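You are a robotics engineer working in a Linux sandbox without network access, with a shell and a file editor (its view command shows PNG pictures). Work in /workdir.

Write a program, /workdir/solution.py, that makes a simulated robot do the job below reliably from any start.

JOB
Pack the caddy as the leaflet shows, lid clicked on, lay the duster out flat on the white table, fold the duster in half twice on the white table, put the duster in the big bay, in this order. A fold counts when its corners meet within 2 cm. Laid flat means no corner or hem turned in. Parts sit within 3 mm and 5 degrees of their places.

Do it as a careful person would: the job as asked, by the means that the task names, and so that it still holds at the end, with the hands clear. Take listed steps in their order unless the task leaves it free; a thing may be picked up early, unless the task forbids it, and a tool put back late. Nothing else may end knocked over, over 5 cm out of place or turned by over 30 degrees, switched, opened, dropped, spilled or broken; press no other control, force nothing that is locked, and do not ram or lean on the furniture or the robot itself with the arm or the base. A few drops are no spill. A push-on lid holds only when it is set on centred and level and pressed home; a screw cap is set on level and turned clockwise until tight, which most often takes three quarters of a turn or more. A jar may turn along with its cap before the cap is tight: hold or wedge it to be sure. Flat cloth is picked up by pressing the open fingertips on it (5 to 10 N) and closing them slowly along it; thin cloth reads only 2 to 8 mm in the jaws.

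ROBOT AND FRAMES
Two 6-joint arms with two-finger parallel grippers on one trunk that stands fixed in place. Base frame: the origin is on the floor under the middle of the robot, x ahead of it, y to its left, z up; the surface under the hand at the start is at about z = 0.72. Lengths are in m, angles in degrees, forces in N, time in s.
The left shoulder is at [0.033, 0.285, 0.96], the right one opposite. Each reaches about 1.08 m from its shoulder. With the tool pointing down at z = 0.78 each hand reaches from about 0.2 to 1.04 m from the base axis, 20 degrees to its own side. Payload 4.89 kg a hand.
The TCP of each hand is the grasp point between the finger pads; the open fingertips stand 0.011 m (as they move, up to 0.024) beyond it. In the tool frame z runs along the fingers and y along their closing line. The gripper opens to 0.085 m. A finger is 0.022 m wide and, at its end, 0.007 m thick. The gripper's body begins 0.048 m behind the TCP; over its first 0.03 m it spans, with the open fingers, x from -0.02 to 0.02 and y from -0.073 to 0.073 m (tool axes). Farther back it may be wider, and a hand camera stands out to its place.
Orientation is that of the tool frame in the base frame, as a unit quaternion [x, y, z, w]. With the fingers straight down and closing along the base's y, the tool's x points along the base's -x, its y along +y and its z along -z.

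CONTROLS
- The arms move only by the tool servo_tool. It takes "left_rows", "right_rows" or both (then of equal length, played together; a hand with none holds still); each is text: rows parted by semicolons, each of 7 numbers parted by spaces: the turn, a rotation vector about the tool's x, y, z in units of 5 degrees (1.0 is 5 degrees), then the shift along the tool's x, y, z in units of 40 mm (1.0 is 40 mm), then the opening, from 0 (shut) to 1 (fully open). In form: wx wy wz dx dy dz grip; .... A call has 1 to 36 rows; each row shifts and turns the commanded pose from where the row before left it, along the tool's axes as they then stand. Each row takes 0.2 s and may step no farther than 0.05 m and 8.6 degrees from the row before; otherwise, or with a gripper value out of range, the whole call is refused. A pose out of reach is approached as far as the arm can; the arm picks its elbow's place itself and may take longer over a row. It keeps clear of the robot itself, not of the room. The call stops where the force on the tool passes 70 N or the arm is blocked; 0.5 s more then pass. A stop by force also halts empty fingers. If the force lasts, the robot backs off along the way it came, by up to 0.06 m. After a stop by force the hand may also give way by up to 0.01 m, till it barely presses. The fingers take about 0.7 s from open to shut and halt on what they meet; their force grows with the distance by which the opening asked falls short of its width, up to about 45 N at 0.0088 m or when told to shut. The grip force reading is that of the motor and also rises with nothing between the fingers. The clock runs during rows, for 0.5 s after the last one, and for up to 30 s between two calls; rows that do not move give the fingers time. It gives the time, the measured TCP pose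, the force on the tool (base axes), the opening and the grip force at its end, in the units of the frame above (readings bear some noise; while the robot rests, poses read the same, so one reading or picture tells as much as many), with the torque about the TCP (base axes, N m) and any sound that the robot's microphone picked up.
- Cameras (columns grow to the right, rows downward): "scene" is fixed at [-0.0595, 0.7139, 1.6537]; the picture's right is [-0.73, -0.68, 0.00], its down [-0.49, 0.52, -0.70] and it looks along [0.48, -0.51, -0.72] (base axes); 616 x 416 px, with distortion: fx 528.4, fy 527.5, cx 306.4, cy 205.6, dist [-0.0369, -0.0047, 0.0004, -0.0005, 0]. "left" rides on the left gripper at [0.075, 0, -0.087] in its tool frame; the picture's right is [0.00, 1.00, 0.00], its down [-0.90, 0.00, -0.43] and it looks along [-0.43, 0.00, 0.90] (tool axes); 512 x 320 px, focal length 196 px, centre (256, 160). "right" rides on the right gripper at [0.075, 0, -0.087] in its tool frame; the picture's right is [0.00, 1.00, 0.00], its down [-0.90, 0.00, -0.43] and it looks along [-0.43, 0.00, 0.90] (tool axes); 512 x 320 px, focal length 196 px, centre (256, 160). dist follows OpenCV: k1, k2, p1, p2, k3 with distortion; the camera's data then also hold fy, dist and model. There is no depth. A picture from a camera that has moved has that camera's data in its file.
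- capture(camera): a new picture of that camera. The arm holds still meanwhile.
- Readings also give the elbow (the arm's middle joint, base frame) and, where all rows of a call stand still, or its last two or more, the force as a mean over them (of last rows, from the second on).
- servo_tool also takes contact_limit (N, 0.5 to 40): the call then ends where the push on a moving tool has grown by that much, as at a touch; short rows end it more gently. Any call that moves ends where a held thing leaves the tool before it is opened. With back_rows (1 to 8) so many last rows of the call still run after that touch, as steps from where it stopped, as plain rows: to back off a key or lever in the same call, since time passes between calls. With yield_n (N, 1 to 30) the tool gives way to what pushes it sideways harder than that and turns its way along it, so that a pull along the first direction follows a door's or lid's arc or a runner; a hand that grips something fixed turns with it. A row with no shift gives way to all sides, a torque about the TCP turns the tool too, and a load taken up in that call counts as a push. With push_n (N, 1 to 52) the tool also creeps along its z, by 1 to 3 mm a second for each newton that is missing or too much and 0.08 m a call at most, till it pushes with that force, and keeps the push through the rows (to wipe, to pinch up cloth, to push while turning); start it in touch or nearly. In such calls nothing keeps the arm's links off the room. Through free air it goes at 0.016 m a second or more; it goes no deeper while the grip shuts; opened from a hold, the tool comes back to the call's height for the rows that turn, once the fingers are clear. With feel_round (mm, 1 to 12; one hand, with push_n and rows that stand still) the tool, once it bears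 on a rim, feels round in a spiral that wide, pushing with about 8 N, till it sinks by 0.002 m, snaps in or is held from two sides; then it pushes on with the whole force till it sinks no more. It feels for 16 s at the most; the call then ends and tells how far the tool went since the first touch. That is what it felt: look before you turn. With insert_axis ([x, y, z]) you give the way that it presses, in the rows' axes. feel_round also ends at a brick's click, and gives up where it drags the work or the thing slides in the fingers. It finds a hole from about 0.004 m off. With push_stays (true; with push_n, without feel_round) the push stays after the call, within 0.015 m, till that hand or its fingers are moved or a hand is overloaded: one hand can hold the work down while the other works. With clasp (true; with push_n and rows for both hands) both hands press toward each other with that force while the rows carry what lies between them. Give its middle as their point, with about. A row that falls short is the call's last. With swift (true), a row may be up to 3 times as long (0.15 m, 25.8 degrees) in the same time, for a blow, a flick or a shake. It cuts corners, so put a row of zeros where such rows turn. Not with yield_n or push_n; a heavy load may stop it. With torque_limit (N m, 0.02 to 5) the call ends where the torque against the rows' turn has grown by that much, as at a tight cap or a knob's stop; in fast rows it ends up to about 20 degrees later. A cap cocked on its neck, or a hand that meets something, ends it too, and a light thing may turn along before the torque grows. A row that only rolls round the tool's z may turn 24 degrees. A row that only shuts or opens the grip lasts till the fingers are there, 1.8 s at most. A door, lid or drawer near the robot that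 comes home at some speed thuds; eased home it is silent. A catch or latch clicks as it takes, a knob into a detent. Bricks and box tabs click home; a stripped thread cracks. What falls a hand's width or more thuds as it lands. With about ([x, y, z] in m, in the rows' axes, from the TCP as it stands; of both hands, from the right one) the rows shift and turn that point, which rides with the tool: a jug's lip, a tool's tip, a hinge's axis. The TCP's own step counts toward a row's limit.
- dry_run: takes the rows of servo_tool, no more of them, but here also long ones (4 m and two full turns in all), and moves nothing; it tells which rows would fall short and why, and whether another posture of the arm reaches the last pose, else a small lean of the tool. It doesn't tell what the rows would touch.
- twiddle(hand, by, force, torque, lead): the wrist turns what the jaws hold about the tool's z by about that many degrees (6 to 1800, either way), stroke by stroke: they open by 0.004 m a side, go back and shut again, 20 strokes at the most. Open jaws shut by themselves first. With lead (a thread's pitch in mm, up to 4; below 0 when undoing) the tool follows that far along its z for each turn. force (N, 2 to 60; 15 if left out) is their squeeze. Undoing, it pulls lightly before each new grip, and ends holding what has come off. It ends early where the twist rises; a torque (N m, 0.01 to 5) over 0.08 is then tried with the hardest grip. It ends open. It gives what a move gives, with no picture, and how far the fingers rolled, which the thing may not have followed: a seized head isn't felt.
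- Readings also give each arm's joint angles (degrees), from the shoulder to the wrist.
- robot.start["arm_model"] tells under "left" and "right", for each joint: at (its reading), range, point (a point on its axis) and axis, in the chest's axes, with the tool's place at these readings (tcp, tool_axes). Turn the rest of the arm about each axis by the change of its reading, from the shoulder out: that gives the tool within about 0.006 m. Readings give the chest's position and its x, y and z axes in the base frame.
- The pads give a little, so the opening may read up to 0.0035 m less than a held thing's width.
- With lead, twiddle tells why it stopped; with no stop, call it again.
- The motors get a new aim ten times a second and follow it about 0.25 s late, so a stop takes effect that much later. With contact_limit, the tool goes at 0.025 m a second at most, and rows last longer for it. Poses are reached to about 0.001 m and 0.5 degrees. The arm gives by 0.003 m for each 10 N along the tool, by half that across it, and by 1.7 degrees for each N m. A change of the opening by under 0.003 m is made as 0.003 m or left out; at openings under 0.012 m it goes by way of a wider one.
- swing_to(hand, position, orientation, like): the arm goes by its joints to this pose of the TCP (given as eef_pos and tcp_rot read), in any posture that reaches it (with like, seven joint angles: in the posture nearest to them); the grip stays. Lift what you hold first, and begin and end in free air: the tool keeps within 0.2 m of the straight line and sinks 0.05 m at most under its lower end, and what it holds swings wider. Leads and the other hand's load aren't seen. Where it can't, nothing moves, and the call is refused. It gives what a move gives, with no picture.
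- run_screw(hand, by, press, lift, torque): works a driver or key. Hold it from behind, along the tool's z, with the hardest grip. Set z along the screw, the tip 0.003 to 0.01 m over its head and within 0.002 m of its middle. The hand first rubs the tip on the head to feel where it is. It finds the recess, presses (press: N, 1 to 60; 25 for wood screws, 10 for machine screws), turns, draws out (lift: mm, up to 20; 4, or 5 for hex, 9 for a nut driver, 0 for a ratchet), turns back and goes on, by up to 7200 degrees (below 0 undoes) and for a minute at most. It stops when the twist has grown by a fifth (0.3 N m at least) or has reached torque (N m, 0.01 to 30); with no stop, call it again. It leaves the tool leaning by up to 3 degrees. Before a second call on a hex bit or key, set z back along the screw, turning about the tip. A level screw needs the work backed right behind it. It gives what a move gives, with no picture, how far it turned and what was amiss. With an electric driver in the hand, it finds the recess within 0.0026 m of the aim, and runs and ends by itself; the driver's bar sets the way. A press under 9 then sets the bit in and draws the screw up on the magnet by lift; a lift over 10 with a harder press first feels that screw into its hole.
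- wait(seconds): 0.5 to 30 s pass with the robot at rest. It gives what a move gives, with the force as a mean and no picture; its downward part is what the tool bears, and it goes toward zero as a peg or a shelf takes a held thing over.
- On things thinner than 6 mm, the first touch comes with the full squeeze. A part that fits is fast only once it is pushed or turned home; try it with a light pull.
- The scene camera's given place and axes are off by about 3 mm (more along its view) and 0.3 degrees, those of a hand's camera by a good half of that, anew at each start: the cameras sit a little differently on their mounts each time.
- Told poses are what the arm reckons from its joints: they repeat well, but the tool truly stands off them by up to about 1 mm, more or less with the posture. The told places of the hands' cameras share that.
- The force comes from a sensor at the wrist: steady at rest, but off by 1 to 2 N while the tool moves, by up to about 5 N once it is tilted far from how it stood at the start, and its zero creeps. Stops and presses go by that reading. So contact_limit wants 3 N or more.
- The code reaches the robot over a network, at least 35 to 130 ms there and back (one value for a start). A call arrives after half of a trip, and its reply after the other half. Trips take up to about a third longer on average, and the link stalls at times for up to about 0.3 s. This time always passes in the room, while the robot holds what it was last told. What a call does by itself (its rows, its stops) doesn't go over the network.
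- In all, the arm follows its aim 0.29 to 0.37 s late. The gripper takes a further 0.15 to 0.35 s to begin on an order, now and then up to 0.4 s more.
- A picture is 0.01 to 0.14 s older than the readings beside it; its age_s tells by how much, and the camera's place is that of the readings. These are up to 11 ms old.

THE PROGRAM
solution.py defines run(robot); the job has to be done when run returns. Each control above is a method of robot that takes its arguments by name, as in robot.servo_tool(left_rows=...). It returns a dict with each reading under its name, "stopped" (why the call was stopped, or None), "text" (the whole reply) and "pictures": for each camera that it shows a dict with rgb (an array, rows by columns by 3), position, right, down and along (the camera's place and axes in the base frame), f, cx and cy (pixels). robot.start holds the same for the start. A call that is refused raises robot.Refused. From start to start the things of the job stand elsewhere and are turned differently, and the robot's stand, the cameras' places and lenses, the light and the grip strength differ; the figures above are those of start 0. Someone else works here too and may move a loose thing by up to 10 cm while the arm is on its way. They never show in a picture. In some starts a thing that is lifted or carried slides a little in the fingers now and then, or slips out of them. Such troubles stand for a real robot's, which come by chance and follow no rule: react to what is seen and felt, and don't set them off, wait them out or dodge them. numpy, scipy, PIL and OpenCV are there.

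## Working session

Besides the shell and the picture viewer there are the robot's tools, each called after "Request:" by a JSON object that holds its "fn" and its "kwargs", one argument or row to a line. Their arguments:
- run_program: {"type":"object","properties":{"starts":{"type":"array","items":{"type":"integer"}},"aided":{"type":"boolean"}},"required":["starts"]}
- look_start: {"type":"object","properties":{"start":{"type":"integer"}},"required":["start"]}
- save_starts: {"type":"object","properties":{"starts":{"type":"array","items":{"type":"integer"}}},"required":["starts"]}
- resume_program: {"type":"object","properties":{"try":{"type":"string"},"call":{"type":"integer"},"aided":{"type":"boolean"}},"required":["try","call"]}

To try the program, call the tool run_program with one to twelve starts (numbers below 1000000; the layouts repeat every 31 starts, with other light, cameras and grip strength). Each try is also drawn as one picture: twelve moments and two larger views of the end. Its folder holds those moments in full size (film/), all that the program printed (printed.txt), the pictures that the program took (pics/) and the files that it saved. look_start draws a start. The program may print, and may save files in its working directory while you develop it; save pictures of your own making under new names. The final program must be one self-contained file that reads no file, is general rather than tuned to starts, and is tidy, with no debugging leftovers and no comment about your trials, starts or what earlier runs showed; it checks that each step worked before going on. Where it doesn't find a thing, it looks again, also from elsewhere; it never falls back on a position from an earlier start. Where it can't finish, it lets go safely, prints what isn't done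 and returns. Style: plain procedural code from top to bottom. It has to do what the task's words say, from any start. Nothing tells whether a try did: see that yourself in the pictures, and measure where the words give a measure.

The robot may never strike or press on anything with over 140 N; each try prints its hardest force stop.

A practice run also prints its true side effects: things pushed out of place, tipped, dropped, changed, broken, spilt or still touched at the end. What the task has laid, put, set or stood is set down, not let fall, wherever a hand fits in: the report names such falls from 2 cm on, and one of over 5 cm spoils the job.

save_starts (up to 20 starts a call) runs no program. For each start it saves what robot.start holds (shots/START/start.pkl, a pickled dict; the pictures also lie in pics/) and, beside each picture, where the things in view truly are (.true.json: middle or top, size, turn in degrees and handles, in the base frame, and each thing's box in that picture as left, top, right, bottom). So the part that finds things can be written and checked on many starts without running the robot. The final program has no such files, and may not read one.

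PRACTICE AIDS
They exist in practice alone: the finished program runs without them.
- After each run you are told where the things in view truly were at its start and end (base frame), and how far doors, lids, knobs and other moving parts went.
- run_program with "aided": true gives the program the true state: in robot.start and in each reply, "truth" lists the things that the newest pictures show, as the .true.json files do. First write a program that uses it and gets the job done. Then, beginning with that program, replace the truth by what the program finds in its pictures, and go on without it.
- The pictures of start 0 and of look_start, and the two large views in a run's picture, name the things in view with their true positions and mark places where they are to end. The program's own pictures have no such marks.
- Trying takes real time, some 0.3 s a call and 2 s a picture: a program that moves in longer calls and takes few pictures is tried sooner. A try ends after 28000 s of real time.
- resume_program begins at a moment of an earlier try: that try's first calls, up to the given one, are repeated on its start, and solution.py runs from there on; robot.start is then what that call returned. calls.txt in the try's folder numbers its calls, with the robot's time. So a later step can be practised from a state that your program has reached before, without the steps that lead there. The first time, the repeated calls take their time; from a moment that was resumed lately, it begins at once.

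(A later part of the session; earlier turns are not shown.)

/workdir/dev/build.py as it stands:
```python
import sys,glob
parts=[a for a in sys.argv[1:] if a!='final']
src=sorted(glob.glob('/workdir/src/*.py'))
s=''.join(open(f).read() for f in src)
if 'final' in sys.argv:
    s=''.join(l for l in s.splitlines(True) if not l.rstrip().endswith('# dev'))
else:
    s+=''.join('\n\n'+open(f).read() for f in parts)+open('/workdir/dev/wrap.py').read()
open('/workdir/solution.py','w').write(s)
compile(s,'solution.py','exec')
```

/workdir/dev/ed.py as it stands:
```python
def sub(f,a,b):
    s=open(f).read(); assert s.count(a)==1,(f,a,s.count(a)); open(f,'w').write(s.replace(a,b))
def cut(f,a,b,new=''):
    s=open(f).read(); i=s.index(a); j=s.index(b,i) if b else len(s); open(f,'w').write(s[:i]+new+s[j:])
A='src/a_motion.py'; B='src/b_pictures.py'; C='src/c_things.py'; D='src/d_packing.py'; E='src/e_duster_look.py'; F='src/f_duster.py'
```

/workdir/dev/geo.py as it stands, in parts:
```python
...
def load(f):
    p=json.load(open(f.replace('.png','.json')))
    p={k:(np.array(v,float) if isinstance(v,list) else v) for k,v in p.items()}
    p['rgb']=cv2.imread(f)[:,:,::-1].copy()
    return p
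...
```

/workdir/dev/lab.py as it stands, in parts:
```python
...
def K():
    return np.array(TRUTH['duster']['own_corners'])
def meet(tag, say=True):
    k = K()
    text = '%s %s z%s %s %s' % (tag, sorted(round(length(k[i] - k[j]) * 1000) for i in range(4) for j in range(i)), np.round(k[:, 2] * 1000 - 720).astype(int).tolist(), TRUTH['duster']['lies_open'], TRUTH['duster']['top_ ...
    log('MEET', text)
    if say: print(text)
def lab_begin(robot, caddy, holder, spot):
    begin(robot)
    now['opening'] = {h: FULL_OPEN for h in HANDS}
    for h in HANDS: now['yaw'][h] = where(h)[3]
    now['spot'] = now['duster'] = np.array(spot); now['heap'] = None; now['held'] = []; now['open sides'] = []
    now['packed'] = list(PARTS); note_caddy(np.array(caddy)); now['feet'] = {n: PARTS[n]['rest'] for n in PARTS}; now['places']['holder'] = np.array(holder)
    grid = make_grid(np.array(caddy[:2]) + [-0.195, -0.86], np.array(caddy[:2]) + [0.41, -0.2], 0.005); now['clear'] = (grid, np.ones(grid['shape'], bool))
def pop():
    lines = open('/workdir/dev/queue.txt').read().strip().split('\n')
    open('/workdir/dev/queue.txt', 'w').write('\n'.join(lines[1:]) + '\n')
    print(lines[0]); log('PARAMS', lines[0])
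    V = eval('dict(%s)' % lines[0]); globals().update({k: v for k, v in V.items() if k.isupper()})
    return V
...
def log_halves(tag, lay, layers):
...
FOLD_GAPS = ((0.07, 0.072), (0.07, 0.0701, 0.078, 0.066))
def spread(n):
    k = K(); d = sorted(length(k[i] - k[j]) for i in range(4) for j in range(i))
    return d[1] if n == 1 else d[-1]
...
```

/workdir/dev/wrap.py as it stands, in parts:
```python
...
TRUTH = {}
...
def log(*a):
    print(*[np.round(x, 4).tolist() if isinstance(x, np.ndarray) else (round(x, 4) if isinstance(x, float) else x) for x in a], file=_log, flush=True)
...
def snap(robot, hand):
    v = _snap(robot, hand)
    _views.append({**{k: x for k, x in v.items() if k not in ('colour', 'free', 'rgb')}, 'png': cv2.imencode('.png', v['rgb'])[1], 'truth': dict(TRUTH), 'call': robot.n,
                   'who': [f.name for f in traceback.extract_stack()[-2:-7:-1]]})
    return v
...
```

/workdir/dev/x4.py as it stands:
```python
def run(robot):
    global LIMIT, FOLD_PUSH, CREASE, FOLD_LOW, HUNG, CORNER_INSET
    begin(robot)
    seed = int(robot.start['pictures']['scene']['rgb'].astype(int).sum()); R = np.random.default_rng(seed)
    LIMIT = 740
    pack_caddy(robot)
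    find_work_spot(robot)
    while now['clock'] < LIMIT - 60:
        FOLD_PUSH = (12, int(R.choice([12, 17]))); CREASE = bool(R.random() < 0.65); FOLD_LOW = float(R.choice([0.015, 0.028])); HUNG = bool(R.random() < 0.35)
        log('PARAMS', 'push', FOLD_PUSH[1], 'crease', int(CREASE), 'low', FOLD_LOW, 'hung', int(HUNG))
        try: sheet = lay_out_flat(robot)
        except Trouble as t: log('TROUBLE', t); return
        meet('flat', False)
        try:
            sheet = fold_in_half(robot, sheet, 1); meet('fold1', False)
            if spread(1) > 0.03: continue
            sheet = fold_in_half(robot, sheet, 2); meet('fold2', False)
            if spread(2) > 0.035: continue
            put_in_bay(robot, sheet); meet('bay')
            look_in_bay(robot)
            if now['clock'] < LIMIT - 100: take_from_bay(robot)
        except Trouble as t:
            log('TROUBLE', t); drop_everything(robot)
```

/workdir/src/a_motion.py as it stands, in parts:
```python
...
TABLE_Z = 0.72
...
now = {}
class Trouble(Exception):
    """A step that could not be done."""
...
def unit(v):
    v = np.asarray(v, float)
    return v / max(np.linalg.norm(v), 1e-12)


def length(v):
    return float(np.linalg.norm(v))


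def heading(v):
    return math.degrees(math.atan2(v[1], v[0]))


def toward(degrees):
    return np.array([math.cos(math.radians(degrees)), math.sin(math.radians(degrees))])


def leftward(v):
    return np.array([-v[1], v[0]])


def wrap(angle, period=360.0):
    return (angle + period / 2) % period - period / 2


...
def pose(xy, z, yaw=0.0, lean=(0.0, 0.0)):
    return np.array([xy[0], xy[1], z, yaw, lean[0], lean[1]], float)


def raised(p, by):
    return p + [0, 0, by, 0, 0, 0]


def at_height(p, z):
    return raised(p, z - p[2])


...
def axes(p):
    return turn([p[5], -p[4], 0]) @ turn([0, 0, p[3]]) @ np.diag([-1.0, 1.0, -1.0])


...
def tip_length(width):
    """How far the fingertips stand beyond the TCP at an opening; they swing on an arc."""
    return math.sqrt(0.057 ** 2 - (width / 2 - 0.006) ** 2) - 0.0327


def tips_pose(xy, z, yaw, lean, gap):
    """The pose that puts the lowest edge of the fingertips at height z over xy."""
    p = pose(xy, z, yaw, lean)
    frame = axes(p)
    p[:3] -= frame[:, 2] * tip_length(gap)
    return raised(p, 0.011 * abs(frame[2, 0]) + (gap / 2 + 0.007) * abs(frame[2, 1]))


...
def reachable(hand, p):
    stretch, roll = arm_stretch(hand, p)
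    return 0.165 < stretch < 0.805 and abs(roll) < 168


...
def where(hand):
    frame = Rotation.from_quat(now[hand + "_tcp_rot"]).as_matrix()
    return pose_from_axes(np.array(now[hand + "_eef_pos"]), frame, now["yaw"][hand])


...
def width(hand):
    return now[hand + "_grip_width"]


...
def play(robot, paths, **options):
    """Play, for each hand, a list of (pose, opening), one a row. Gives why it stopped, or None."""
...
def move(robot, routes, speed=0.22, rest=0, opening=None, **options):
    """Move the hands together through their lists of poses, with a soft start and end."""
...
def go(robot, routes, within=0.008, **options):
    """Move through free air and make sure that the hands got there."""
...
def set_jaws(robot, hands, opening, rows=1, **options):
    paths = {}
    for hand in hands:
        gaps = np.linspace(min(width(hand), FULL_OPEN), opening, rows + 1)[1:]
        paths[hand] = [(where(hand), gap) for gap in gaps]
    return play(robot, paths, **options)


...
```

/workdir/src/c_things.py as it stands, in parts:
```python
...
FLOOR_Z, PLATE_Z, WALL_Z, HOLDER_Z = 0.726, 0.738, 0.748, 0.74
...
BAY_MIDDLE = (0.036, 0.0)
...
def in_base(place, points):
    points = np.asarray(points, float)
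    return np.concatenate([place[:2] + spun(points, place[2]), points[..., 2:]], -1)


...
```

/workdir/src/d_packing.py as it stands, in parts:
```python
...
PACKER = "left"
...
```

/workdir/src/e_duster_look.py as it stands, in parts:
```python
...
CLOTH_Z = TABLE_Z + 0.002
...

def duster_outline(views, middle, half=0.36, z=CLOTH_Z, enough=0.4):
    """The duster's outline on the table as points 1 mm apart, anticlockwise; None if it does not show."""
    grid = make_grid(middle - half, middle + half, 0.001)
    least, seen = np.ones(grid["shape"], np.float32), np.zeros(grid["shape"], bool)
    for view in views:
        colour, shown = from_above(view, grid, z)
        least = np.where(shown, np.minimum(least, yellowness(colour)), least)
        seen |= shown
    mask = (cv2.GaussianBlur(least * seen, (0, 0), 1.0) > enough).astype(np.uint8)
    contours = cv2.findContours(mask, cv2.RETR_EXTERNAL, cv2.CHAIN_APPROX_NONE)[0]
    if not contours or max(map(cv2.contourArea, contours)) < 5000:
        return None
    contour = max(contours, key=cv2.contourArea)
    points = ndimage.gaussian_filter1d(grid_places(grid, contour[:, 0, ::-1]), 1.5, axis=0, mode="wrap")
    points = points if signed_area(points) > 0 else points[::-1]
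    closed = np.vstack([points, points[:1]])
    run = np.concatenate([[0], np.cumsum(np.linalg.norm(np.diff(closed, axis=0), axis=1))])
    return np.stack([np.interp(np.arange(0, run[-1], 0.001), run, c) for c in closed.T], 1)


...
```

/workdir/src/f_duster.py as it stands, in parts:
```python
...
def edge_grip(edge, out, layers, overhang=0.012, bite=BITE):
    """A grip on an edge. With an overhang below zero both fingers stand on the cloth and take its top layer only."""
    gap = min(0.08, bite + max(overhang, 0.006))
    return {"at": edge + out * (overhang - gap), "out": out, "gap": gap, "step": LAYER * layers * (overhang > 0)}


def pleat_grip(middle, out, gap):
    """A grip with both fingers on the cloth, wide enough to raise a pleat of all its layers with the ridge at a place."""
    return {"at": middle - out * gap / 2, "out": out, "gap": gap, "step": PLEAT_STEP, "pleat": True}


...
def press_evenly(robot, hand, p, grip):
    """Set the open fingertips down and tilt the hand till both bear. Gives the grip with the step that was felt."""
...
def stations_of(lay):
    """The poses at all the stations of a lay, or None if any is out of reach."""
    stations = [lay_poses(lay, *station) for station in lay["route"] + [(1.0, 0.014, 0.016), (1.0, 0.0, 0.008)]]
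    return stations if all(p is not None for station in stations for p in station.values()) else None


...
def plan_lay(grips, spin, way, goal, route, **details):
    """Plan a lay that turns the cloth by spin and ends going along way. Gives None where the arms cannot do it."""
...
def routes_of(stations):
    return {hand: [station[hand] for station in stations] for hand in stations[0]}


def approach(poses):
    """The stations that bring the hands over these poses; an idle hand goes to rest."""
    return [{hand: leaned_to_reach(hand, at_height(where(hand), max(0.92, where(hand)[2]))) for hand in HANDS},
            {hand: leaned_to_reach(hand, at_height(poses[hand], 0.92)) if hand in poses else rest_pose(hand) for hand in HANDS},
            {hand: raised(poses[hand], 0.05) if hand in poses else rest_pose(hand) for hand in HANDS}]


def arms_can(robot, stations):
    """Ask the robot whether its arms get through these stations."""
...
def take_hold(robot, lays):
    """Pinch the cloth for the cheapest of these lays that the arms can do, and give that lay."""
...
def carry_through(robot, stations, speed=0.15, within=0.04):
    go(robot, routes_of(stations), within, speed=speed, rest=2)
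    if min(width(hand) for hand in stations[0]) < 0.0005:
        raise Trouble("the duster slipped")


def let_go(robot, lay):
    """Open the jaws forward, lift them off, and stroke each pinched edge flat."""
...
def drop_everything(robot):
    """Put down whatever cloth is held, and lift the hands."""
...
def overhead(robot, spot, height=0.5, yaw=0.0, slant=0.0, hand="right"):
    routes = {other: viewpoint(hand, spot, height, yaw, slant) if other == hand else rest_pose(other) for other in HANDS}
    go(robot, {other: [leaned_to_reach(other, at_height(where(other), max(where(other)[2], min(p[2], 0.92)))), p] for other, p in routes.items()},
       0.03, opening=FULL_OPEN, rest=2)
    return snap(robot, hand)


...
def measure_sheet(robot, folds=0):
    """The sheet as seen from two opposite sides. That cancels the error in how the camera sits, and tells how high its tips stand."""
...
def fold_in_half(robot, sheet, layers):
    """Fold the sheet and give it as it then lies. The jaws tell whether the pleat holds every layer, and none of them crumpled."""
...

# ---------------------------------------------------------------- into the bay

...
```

```bash
cd /workdir; cat > /tmp/e.py <<'E'
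import sys; sys.path.insert(0,'dev')
from ed import *
s=open(F).read(); i=s.index('# ---------------------------------------------------------------- into the bay')
open(F,'w').write(s[:i].rstrip('\n')+'\n')
sub(E,'def duster_outline(views, middle, half=0.36, z=CLOTH_Z, enough=0.4):','def duster_outline(views, middle, half=0.36, z=CLOTH_Z, enough=0.4):')
sub(E,'max(map(cv2.contourArea, contours)) < 5000','max(map(cv2.contourArea, contours)) < 14000 * half')
E
python3 /tmp/e.py
cat > src/g_folds.py <<'E'


# ---------------------------------------------------------------- folding over from the table's edge
# The strip is slid till its end overhangs the near edge. There one finger gets under both layers,
# so that they are taken without a crease, and the end is rolled over onto the far one.

SCOOP_GAP = 0.07


def finger_pose(point, lean, gap, side):
    """A hand that closes along x and leans ahead, with the inner edge of its near (-1) or far (1) fingertip at a point."""
    p = pose(point, point[2], -90.0, (lean, 0.0))
    p[:3] -= axes(p) @ [0.0, side * gap / 2, tip_length(gap)]
    return p


def scooping(y, beyond, above, gap=SCOOP_GAP):
    """The pose with the lower fingertip this far beyond the table's near edge and above its top."""
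    return finger_pose([now["edge"] - beyond, y, TABLE_Z + above], SCOOP_LEAN, gap, -1)


def shove(robot, place, across, legs):
    """Press two fingertips on the folded duster, either side of a place, and slide it over the table by these shifts and turns."""
    half_turn = sum(spin for _, spin in legs) / 2
    p = tips_pose(place, TABLE_Z + 0.008, wrap(heading(across) + half_turn - 115, 180) + 25 - half_turn, (0.0, 0.0), SCOOP_GAP)
    go(robot, routes_of(approach({"right": p})), 0.02, opening=SCOOP_GAP)
    press_evenly(robot, "right", p, dict(pleat_grip(place, across, SCOOP_GAP), push=6))
    for shift, spin in legs:
        shares = np.linspace(0.0, 1.0, math.ceil(max(length(shift) / 0.012, abs(spin) / 6)) + 2)[1:]
        play(robot, {"right": [(where("right") + pose(shift, 0.0, spin) * share, SCOOP_GAP) for share in shares]}, push_n=6, push_stays=True)
    go(robot, {"right": raised(where("right"), 0.05)}, 0.03)


def turn_to(robot, sheet, facing, pivot, middle):
    """Slide the folded duster to a pivot, turn it there till its last fold faces a heading, and slide its middle to a place."""
    sides = np.roll(sheet["corners"], -1, axis=0) - sheet["corners"]
    i = np.argmin([leftward(unit(side)) @ now["spine"] for side in sides])
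    along = unit(sides[i] - sides[i - 2])
    spin = wrap(facing - heading(-leftward(along)))
    shove(robot, sheet["middle"], along, [(pivot - sheet["middle"], 0.0), (np.zeros(2), spin * 1.04), (middle - pivot, 0.0)])
    now["spine"], now["duster"] = toward(facing), middle


def scooping_line():
    """The y at which the strip can lie with its end in reach from below, or None."""
    for y in now["spot"][1] + np.array([0.05, 0.08, 0.0]):
        stations = [at_height(scooping(y + 0.03, 0.0, 0.0), 0.9), scooping(y + 0.03, 0.045, -0.028), scooping(y + 0.03, 0.0, 0.005, 0.0)]
        yield y, [{"right": p} for p in stations]


def feel_edge(robot, y):
    """Note where the table's near edge is, by a light touch."""
    go(robot, {"right": [at_height(scooping(y, 0.02, 0.0), 0.92), scooping(y, 0.02, 0.03), scooping(y, 0.02, -0.012)]}, opening=SCOOP_GAP, rest=1)
    if not move(robot, {"right": scooping(y, -0.02, -0.012)}, speed=0.015, contact_limit=3):
        raise Trouble("the table's edge is not to be felt")
    now["edge"] += where("right")[0] - scooping(y, 0.0, -0.012)[0]
    log("EDGE", now["edge"] - TRUTH.get("white table", {"top": [0, 0]})["top"][0] + 0.304)  # dev
    go(robot, {"right": [scooping(y, 0.015, -0.012), scooping(y, 0.015, 0.08)]}, 0.02)


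def ends_of(sheet):
    """The near and the far end of a strip that lies along x, each as its right and its left corner."""
    by_x = sheet["corners"][np.argsort(sheet["corners"][:, 0])]
    return [end[np.argsort(end[:, 1])] for end in (by_x[:2], by_x[2:])]


def slide_over_edge(robot, sheet):
    """Draw the strip toward the robot till its end overhangs. Gives its length and its two open corners."""
    near, far = ends_of(sheet)
    hem = length(far[1] - near[1])
    for _ in range(3):
        way = unit(far.mean(0) - near.mean(0))
        lacking = far[1, 0] - hem - (now["edge"] - OVERHANG)
        log("OVER", hem, lacking, heading(way))  # dev
        if abs(lacking) < 0.004 and abs(heading(way)) < 3:
            return hem, near[1], far[1]
        shove(robot, far.mean(0) - way * (hem - 0.075), leftward(way), [([-lacking - 0.08 * way[1], 0.0], -heading(way))])
        now["duster"] = np.array([now["edge"] + 0.145, near[:, 1].mean()])
        near, far = ends_of(measure_sheet(robot, 1))
    raise Trouble("the duster would not lie at the table's edge")


def corner_near(view, corner, ways):
    """Where a corner of the duster shows in a close view, given where it is expected and the ways out across its two edges."""
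    outline = duster_outline([view], corner, 0.06)
    for out, along in (ways, ways[::-1]) if outline is not None else ():
        edge = outline[(np.abs((outline - corner) @ along + 0.02) < 0.011) & (np.abs((outline - corner) @ out) < 0.02)]
        if len(edge) > 15:
            corner = corner + out * np.median((edge - corner) @ out)
    return corner


def rolling(start, end, back):
    """The poses that roll a held end over from start to end, where the hand leans back by so much."""
    stations = ((0.05, 0.035, SCOOP_LEAN), (0.25, 0.08, SCOOP_LEAN / 2), (0.55, 0.08, -back / 2), (0.8, 0.05, -back), (1.0, 0.012, -back))
    return [finger_pose([*(start + (end - start) * share), TABLE_Z + height], lean, 0.0, -1) for share, height, lean in stations]


def fold_over(robot, hem, near, far):
    """Scoop up the strip's overhanging end and lay its open corner on the far one, which is watched on the way."""
    y = near[1] - SCOOP_INSET
    go(robot, {"right": [at_height(scooping(y, 0.04, 0.0), 0.92), scooping(y, 0.04, 0.03), scooping(y, 0.04, -0.028)]}, opening=SCOOP_GAP, rest=1)
    log("NEAR", near, K()[np.argsort(K()[:, 0])[:2]])  # dev
    near = corner_near(snap(robot, "right"), np.array([now["edge"] - 0.008, near[1]]), (toward(180), toward(90)))
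    log("NEAR", near)  # dev
    go(robot, {"right": [scooping(y, 0.005, -0.028), scooping(y, 0.005, 0.005)]}, speed=0.06, rest=1)
    gaps = np.linspace(SCOOP_GAP, 0.0, 13)
    play(robot, {"right": [(scooping(y, 0.005, 0.005, lagging), gap) for lagging, gap in zip(gaps, [*gaps[1:], 0.0])]})
    set_jaws(robot, ["right"], 0.0)
    log("SCOOP", width("right")); snap(robot, "right")  # dev
    if width("right") < 0.0015:
        raise Trouble("the duster's end was not caught")
    start = np.array([now["edge"] - 0.005, y])
    end = far - [0.025, SCOOP_INSET]
    back = next(back for back in range(35, -11, -5) if reachable("right", finger_pose([far[0] + 0.03, end[1], TABLE_Z + 0.02], -back, 0.0, -1)))
    carry_through(robot, [{"right": p} for p in rolling(start, end, back)[:4]], 0.08)
    log("FAR", far, K()[np.argsort(K()[:, 2])[:2]])  # dev
    far = corner_near(snap(robot, "right"), far - [0.004, 0.0], (toward(0), toward(90)))
    bite = hem - (far[0] - start[0])
    end = far - [bite + LAND_SHORT, near[1] - y]
    log("FAR", far, bite, back)  # dev
    carry_through(robot, [{"right": rolling(start, end, back)[-1]}], 0.06, 0.008)
    snap(robot, "right")  # dev
    gaps = np.linspace(0.0, 0.024, 5)
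    leaving = [finger_pose([end[0] + ahead, end[1], TABLE_Z + height], -back, gap, 1) for ahead, height, gap in
               [(0.001, 0.0115, gap) for gap in gaps] + [(bite + 0.016, 0.011, gaps[-1]), (bite + 0.025, 0.06, gaps[-1])]]
    play(robot, {"right": list(zip(leaving, [*gaps[1:], gaps[-1]]))})
    go(robot, {"right": leaving[-2:]}, 0.02, speed=0.06)
    snap(robot, "right")  # dev
    now["spine"], now["duster"] = toward(180), far - 0.083


def fold_again(robot, sheet):
    """Fold the strip in half and give it as it then lies. Where the robot stands too near to the table for a scoop, it takes a pleat."""
    y = next((y for y, stations in scooping_line() if arms_can(robot, stations)), None)
    turn_to(robot, sheet, -90.0, now["spot"], np.array([now["spot"][0], now["spot"][1] if y is None else y]))
    if y is None:
        return fold_in_half(robot, measure_sheet(robot, 1), 2)
    feel_edge(robot, y + 0.03)
    fold_over(robot, *slide_over_edge(robot, measure_sheet(robot, 1)))
    return measure_sheet(robot, 2)


# ---------------------------------------------------------------- into the bay

def put_in_bay(robot, sheet):
    """Turn the folded duster on the table, take it by its last fold, and trail it over the wall into the bay."""
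    caddy = now["places"]["caddy"]
    bay, way = in_base(caddy, BAY_MIDDLE), toward(caddy[2] + 90)
    start = bay + way * ((now["spot"] - bay) @ way + 0.05)
    turn_to(robot, sheet, heading(way), start, start)
    sheet = measure_sheet(robot, 2)
    meet("turned", False)  # dev
    corners = sheet["corners"]
    middles = (corners + np.roll(corners, -1, axis=0)) / 2
    i = np.argmax(middles @ way)
    out = -leftward(unit(corners[i - 3] - corners[i]))
    grip = dict(edge_grip(middles[i], out, 4, BAY_OVERHANG, BAY_BITE), push=BAY_PUSH)
    goal = bay + way * ((grip["at"] - sheet["middle"]) @ out + BAY_FURTHER)
    run, wall = (goal - grip["at"]) @ way, (goal - bay) @ way + 0.1
    route = [(0.3, run * 0.3 - 0.02, 0.02), (1.0, run - 0.06, 0.055), (1.0, wall - 0.045, 0.055), (1.0, 0.045, 0.03)]
    lay = take_hold(robot, [plan_lay({PACKER: grip}, heading(way) - heading(out), way, goal, route, floor=FLOOR_Z, into=["caddy"])])
    log_halves("pinch", lay, 2)  # dev
    carry_through(robot, stations_of(lay), 0.09, 0.008)
    snap(robot, PACKER); log_halves("land", lay, 2)  # dev
    let_go(robot, dict(lay, stroke=0.078))
    log_halves("end", lay, 2)  # dev


def look_in_bay(robot):
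    spot = in_base(now["places"]["caddy"], BAY_MIDDLE)
    return [overhead(robot, spot, 0.3, yaw, 12.0, PACKER) for yaw in (-90.0, 0.0)]


def take_from_bay(robot):
    """Lift the duster out of the bay by its top layer and lay it on the table."""
    caddy, lays = now["places"]["caddy"], []
    way = toward(caddy[2] - 90)
    grip = dict(pleat_grip(in_base(caddy, BAY_MIDDLE), -way, 0.05), floor=FLOOR_Z + 0.008)
    for further in (0.12, 0.04, -0.04, -0.12):
        route = [(0.0, 0.0, 0.2), (0.0, 0.0, 0.36), (0.5, 0.1, 0.36), (1.0, 0.2, 0.33), (1.0, 0.13, 0.2)]
        lays.append(plan_lay({PACKER: grip}, 0.0, way, now["spot"] + way * further, route, into=["caddy"]))
    lay = take_hold(robot, [dict(lay, cost=cost) for cost, lay in enumerate(lays) if lay])
    carry_through(robot, stations_of(lay))
    now["duster"] = now["spot"]
    drop_everything(robot)
E
sed -n '/^def take_hold/,/^def let_go/p' src/f_duster.py
cat >> dev/lab.py <<'E'
SCOOP_LEAN = 30.0; SCOOP_INSET = 0.05; OVERHANG = 0.016; LAND_SHORT = 0.008; FOLD_GAPS = ((0.049, 0.05), (0.07, 0.066)); CREASE = False
def say(tag):
    k = K(); o = now.setdefault('order', np.lexsort((k[:, 2], k[:, 1] > k[:, 1].mean())))
    print('%-6s' % tag, ' '.join('(%d %d %d)' % tuple(np.round(q * 1000 - [0, 0, 720])) for q in k[o]), 'top', TRUTH['duster']['top_z'], 'spread', round(spread(2) * 1000), now['clock'])
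E
cat > dev/x21.py <<'E'
def run(robot):
    V = pop()
    lab_begin(robot, [0.558, 0.26, 0.0], [0.7, 0.102, 0.0], [0.575, -0.1855]); now['edge'] = 0.357; now['spine'] = toward(0); now['say'] = True
    now['duster'] = np.array([0.6, -0.155]); say('start')
    sheet = pickle.load(open('/workdir/dev/sheet319.pkl', 'rb'))
    sheet = fold_again(robot, sheet); say('fold2')
    put_in_bay(robot, sheet); say('bay')
    look_in_bay(robot)
E
echo "a=1" > dev/queue.txt; python3 dev/build.py dev/lab.py dev/x21.py
```

```text
def take_hold(robot, lays):
    """Pinch the cloth for the cheapest of these lays that the arms can do, and give that lay."""
    lays = sorted((lay for lay in lays if lay), key=lambda lay: lay["cost"])
    lay = next((lay for lay in lays[:14] if arms_can(robot, approach(lay["poses"]) + [lay["poses"]] + stations_of(lay))), None)
    if lay is None:
        raise Trouble("the duster is out of reach")
    log_lay(lay)  # dev
    now["opening"].update({hand: grip["gap"] for hand, grip in lay["grips"].items()})
    go(robot, routes_of(approach(lay["poses"])), 0.02)
    together = all("pleat" in grip for grip in lay["grips"].values())
    for hands in [list(lay["grips"])] if together else [[hand] for hand in lay["grips"]]:
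        pinch(robot, lay["poses"], {hand: press_evenly(robot, hand, lay["poses"][hand], lay["grips"][hand]) for hand in hands})
    return lay


def carry_through(robot, stations, speed=0.15, within=0.04):
    go(robot, routes_of(stations), within, speed=speed, rest=2)
    if min(width(hand) for hand in stations[0]) < 0.0005:
        raise Trouble("the duster slipped")


def let_go(robot, lay):
```

Request:
{"fn": "resume_program", "kwargs": {
  "try": "057_start319",
  "call": 145,
  "aided": true
}}

```text
start 319: the program ran to its end; ended at 420 s after 70 calls; force stops 0; side effects: wk duster is still touched; picture: runs/069_start319/film.png
truly, at the start (base frame, m): little wax tin middle [0.486, 0.102, 0.736], turned -165.0 degrees; cork block middle [0.57, 0.108, 0.735], turned -82.0 degrees; dark filler stick middle [0.724, 0.11, 0.755], turned -72.0 degrees; wax brush middle [0.676, 0.094, 0.767], turned -72.0 degrees; red wax lid middle [0.455, -0.005, 0.725], turned 49.0 degrees; duster middle [0.515, -0.21, 0.745], its own corners [[0.58, -0.203, 0.721], [0.567, -0.315, 0.721], [0.559, -0.193, 0.783], [0.431, -0.117, 0.721]], 23% lying open; white table top [0.667, -0.01, 0.72], turned -90.0 degrees; big bay top [0.594, 0.26, 0.725], turned -90.0 degrees; caddy leaflet middle [0.873, 0.328, 0.853], turned -89.0 degrees; polishing caddy middle [0.558, 0.26, 0.734], turned -90.0 degrees; brush holder middle [0.7, 0.102, 0.73], turned -72.0 degrees
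truly, at the end (base frame, m): little wax tin middle [0.486, 0.102, 0.736], turned -165.0 degrees; cork block middle [0.571, 0.136, 0.735], turned -91.0 degrees; dark filler stick middle [0.724, 0.11, 0.755], turned -72.0 degrees; wax brush middle [0.676, 0.094, 0.767], turned -72.0 degrees; red wax lid middle [0.459, -0.004, 0.725], turned 54.0 degrees; duster middle [0.597, 0.248, 0.735], its own corners [[0.675, 0.179, 0.734], [0.675, 0.163, 0.734], [0.676, 0.16, 0.734], [0.647, 0.187, 0.736]], 23% lying open; white table top [0.667, -0.01, 0.72], turned -90.0 degrees; big bay top [0.594, 0.26, 0.725], turned -90.0 degrees; polishing caddy middle [0.558, 0.26, 0.734], turned -90.0 degrees; brush holder middle [0.7, 0.102, 0.73], turned -72.0 degrees; caddy leaflet middle [0.873, 0.328, 0.853], turned -89.0 degrees; corner cap middle [0.438, -0.825, 0.739], turned -90.0 degrees; upright divider middle [0.603, -0.825, 0.768], turned -90.0 degrees
a=1
start  (521 -322 1) (523 -326 1) (521 12 1) (522 11 2) top 0.728 spread 338 275.0
fold2  (667 -47 7) (665 -48 10) (676 -47 1) (678 -48 1) top 0.736 spread 16 368.1
   pinch (-125 -75 1) (-123 -77 1) (-114 -77 8) (-106 -58 9) [0.0039]
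   land (-131 -81 14) (-134 -82 14) (-115 -81 14) (-107 -53 16) [0.0039]
KeyError: 'gap'
```

```bash
cd /workdir; wc -l src/*.py dev/lab.py dev/x21.py dev/x4.py; cat src/g_folds.py
```

```text
   261 src/a_motion.py
   109 src/b_pictures.py
   380 src/c_things.py
   529 src/d_packing.py
    93 src/e_duster_look.py
   648 src/f_duster.py
   186 src/g_folds.py
    68 dev/lab.py
     8 dev/x21.py
    23 dev/x4.py
  2305 total


# ---------------------------------------------------------------- folding over from the table's edge
# The strip is slid till its end overhangs the near edge. There one finger gets under both layers,
# so that they are taken without a crease, and the end is rolled over onto the far one.

SCOOP_GAP = 0.07


def finger_pose(point, lean, gap, side):
    """A hand that closes along x and leans ahead, with the inner edge of its near (-1) or far (1) fingertip at a point."""
    p = pose(point, point[2], -90.0, (lean, 0.0))
    p[:3] -= axes(p) @ [0.0, side * gap / 2, tip_length(gap)]
    return p


def scooping(y, beyond, above, gap=SCOOP_GAP):
    """The pose with the lower fingertip this far beyond the table's near edge and above its top."""
    return finger_pose([now["edge"] - beyond, y, TABLE_Z + above], SCOOP_LEAN, gap, -1)


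def shove(robot, place, across, legs):
    """Press two fingertips on the folded duster, either side of a place, and slide it over the table by these shifts and turns."""
    half_turn = sum(spin for _, spin in legs) / 2
    p = tips_pose(place, TABLE_Z + 0.008, wrap(heading(across) + half_turn - 115, 180) + 25 - half_turn, (0.0, 0.0), SCOOP_GAP)
    go(robot, routes_of(approach({"right": p})), 0.02, opening=SCOOP_GAP)
    press_evenly(robot, "right", p, dict(pleat_grip(place, across, SCOOP_GAP), push=6))
    for shift, spin in legs:
        shares = np.linspace(0.0, 1.0, math.ceil(max(length(shift) / 0.012, abs(spin) / 6)) + 2)[1:]
        play(robot, {"right": [(where("right") + pose(shift, 0.0, spin) * share, SCOOP_GAP) for share in shares]}, push_n=6, push_stays=True)
    go(robot, {"right": raised(where("right"), 0.05)}, 0.03)


def turn_to(robot, sheet, facing, pivot, middle):
    """Slide the folded duster to a pivot, turn it there till its last fold faces a heading, and slide its middle to a place."""
    sides = np.roll(sheet["corners"], -1, axis=0) - sheet["corners"]
    i = np.argmin([leftward(unit(side)) @ now["spine"] for side in sides])
    along = unit(sides[i] - sides[i - 2])
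    spin = wrap(facing - heading(-leftward(along)))
    shove(robot, sheet["middle"], along, [(pivot - sheet["middle"], 0.0), (np.zeros(2), spin * 1.04), (middle - pivot, 0.0)])
    now["spine"], now["duster"] = toward(facing), middle


def scooping_line():
    """The y at which the strip can lie with its end in reach from below, or None."""
    for y in now["spot"][1] + np.array([0.05, 0.08, 0.0]):
        stations = [at_height(scooping(y + 0.03, 0.0, 0.0), 0.9), scooping(y + 0.03, 0.045, -0.028), scooping(y + 0.03, 0.0, 0.005, 0.0)]
        yield y, [{"right": p} for p in stations]


def feel_edge(robot, y):
    """Note where the table's near edge is, by a light touch."""
    go(robot, {"right": [at_height(scooping(y, 0.02, 0.0), 0.92), scooping(y, 0.02, 0.03), scooping(y, 0.02, -0.012)]}, opening=SCOOP_GAP, rest=1)
    if not move(robot, {"right": scooping(y, -0.02, -0.012)}, speed=0.015, contact_limit=3):
        raise Trouble("the table's edge is not to be felt")
    now["edge"] += where("right")[0] - scooping(y, 0.0, -0.012)[0]
    log("EDGE", now["edge"] - TRUTH.get("white table", {"top": [0, 0]})["top"][0] + 0.304)  # dev
    go(robot, {"right": [scooping(y, 0.015, -0.012), scooping(y, 0.015, 0.08)]}, 0.02)


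def ends_of(sheet):
    """The near and the far end of a strip that lies along x, each as its right and its left corner."""
    by_x = sheet["corners"][np.argsort(sheet["corners"][:, 0])]
    return [end[np.argsort(end[:, 1])] for end in (by_x[:2], by_x[2:])]


def slide_over_edge(robot, sheet):
    """Draw the strip toward the robot till its end overhangs. Gives its length and its two open corners."""
    near, far = ends_of(sheet)
    hem = length(far[1] - near[1])
    for _ in range(3):
        way = unit(far.mean(0) - near.mean(0))
        lacking = far[1, 0] - hem - (now["edge"] - OVERHANG)
        log("OVER", hem, lacking, heading(way))  # dev
        if abs(lacking) < 0.004 and abs(heading(way)) < 3:
            return hem, near[1], far[1]
        shove(robot, far.mean(0) - way * (hem - 0.075), leftward(way), [([-lacking - 0.08 * way[1], 0.0], -heading(way))])
        now["duster"] = np.array([now["edge"] + 0.145, near[:, 1].mean()])
        near, far = ends_of(measure_sheet(robot, 1))
    raise Trouble("the duster would not lie at the table's edge")


def corner_near(view, corner, ways):
    """Where a corner of the duster shows in a close view, given where it is expected and the ways out across its two edges."""
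    outline = duster_outline([view], corner, 0.06)
    for out, along in (ways, ways[::-1]) if outline is not None else ():
        edge = outline[(np.abs((outline - corner) @ along + 0.02) < 0.011) & (np.abs((outline - corner) @ out) < 0.02)]
        if len(edge) > 15:
            corner = corner + out * np.median((edge - corner) @ out)
    return corner


def rolling(start, end, back):
    """The poses that roll a held end over from start to end, where the hand leans back by so much."""
    stations = ((0.05, 0.035, SCOOP_LEAN), (0.25, 0.08, SCOOP_LEAN / 2), (0.55, 0.08, -back / 2), (0.8, 0.05, -back), (1.0, 0.012, -back))
    return [finger_pose([*(start + (end - start) * share), TABLE_Z + height], lean, 0.0, -1) for share, height, lean in stations]


def fold_over(robot, hem, near, far):
    """Scoop up the strip's overhanging end and lay its open corner on the far one, which is watched on the way."""
    y = near[1] - SCOOP_INSET
    go(robot, {"right": [at_height(scooping(y, 0.04, 0.0), 0.92), scooping(y, 0.04, 0.03), scooping(y, 0.04, -0.028)]}, opening=SCOOP_GAP, rest=1)
    log("NEAR", near, K()[np.argsort(K()[:, 0])[:2]])  # dev
    near = corner_near(snap(robot, "right"), np.array([now["edge"] - 0.008, near[1]]), (toward(180), toward(90)))
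    log("NEAR", near)  # dev
    go(robot, {"right": [scooping(y, 0.005, -0.028), scooping(y, 0.005, 0.005)]}, speed=0.06, rest=1)
    gaps = np.linspace(SCOOP_GAP, 0.0, 13)
    play(robot, {"right": [(scooping(y, 0.005, 0.005, lagging), gap) for lagging, gap in zip(gaps, [*gaps[1:], 0.0])]})
    set_jaws(robot, ["right"], 0.0)
    log("SCOOP", width("right")); snap(robot, "right")  # dev
    if width("right") < 0.0015:
        raise Trouble("the duster's end was not caught")
    start = np.array([now["edge"] - 0.005, y])
    end = far - [0.025, SCOOP_INSET]
    back = next(back for back in range(35, -11, -5) if reachable("right", finger_pose([far[0] + 0.03, end[1], TABLE_Z + 0.02], -back, 0.0, -1)))
    carry_through(robot, [{"right": p} for p in rolling(start, end, back)[:4]], 0.08)
    log("FAR", far, K()[np.argsort(K()[:, 2])[:2]])  # dev
    far = corner_near(snap(robot, "right"), far - [0.004, 0.0], (toward(0), toward(90)))
    bite = hem - (far[0] - start[0])
    end = far - [bite + LAND_SHORT, near[1] - y]
    log("FAR", far, bite, back)  # dev
    carry_through(robot, [{"right": rolling(start, end, back)[-1]}], 0.06, 0.008)
    snap(robot, "right")  # dev
    gaps = np.linspace(0.0, 0.024, 5)
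    leaving = [finger_pose([end[0] + ahead, end[1], TABLE_Z + height], -back, gap, 1) for ahead, height, gap in
               [(0.001, 0.0115, gap) for gap in gaps] + [(bite + 0.016, 0.011, gaps[-1]), (bite + 0.025, 0.06, gaps[-1])]]
    play(robot, {"right": list(zip(leaving, [*gaps[1:], gaps[-1]]))})
    go(robot, {"right": leaving[-2:]}, 0.02, speed=0.06)
    snap(robot, "right")  # dev
    now["spine"], now["duster"] = toward(180), far - 0.083


def fold_again(robot, sheet):
    """Fold the strip in half and give it as it then lies. Where the robot stands too near to the table for a scoop, it takes a pleat."""
    y = next((y for y, stations in scooping_line() if arms_can(robot, stations)), None)
    turn_to(robot, sheet, -90.0, now["spot"], np.array([now["spot"][0], now["spot"][1] if y is None else y]))
    if y is None:
        return fold_in_half(robot, measure_sheet(robot, 1), 2)
    feel_edge(robot, y + 0.03)
    fold_over(robot, *slide_over_edge(robot, measure_sheet(robot, 1)))
    return measure_sheet(robot, 2)


# ---------------------------------------------------------------- into the bay

def put_in_bay(robot, sheet):
    """Turn the folded duster on the table, take it by its last fold, and trail it over the wall into the bay."""
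    caddy = now["places"]["caddy"]
    bay, way = in_base(caddy, BAY_MIDDLE), toward(caddy[2] + 90)
    start = bay + way * ((now["spot"] - bay) @ way + 0.05)
    turn_to(robot, sheet, heading(way), start, start)
    sheet = measure_sheet(robot, 2)
    meet("turned", False)  # dev
    corners = sheet["corners"]
    middles = (corners + np.roll(corners, -1, axis=0)) / 2
    i = np.argmax(middles @ way)
    out = -leftward(unit(corners[i - 3] - corners[i]))
    grip = dict(edge_grip(middles[i], out, 4, BAY_OVERHANG, BAY_BITE), push=BAY_PUSH)
    goal = bay + way * ((grip["at"] - sheet["middle"]) @ out + BAY_FURTHER)
    run, wall = (goal - grip["at"]) @ way, (goal - bay) @ way + 0.1
    route = [(0.3, run * 0.3 - 0.02, 0.02), (1.0, run - 0.06, 0.055), (1.0, wall - 0.045, 0.055), (1.0, 0.045, 0.03)]
    lay = take_hold(robot, [plan_lay({PACKER: grip}, heading(way) - heading(out), way, goal, route, floor=FLOOR_Z, into=["caddy"])])
    log_halves("pinch", lay, 2)  # dev
    carry_through(robot, stations_of(lay), 0.09, 0.008)
    snap(robot, PACKER); log_halves("land", lay, 2)  # dev
    let_go(robot, dict(lay, stroke=0.078))
    log_halves("end", lay, 2)  # dev


def look_in_bay(robot):
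    spot = in_base(now["places"]["caddy"], BAY_MIDDLE)
    return [overhead(robot, spot, 0.3, yaw, 12.0, PACKER) for yaw in (-90.0, 0.0)]


def take_from_bay(robot):
    """Lift the duster out of the bay by its top layer and lay it on the table."""
    caddy, lays = now["places"]["caddy"], []
    way = toward(caddy[2] - 90)
    grip = dict(pleat_grip(in_base(caddy, BAY_MIDDLE), -way, 0.05), floor=FLOOR_Z + 0.008)
    for further in (0.12, 0.04, -0.04, -0.12):
        route = [(0.0, 0.0, 0.2), (0.0, 0.0, 0.36), (0.5, 0.1, 0.36), (1.0, 0.2, 0.33), (1.0, 0.13, 0.2)]
        lays.append(plan_lay({PACKER: grip}, 0.0, way, now["spot"] + way * further, route, into=["caddy"]))
    lay = take_hold(robot, [dict(lay, cost=cost) for cost, lay in enumerate(lays) if lay])
    carry_through(robot, stations_of(lay))
    now["duster"] = now["spot"]
    drop_everything(robot)
```

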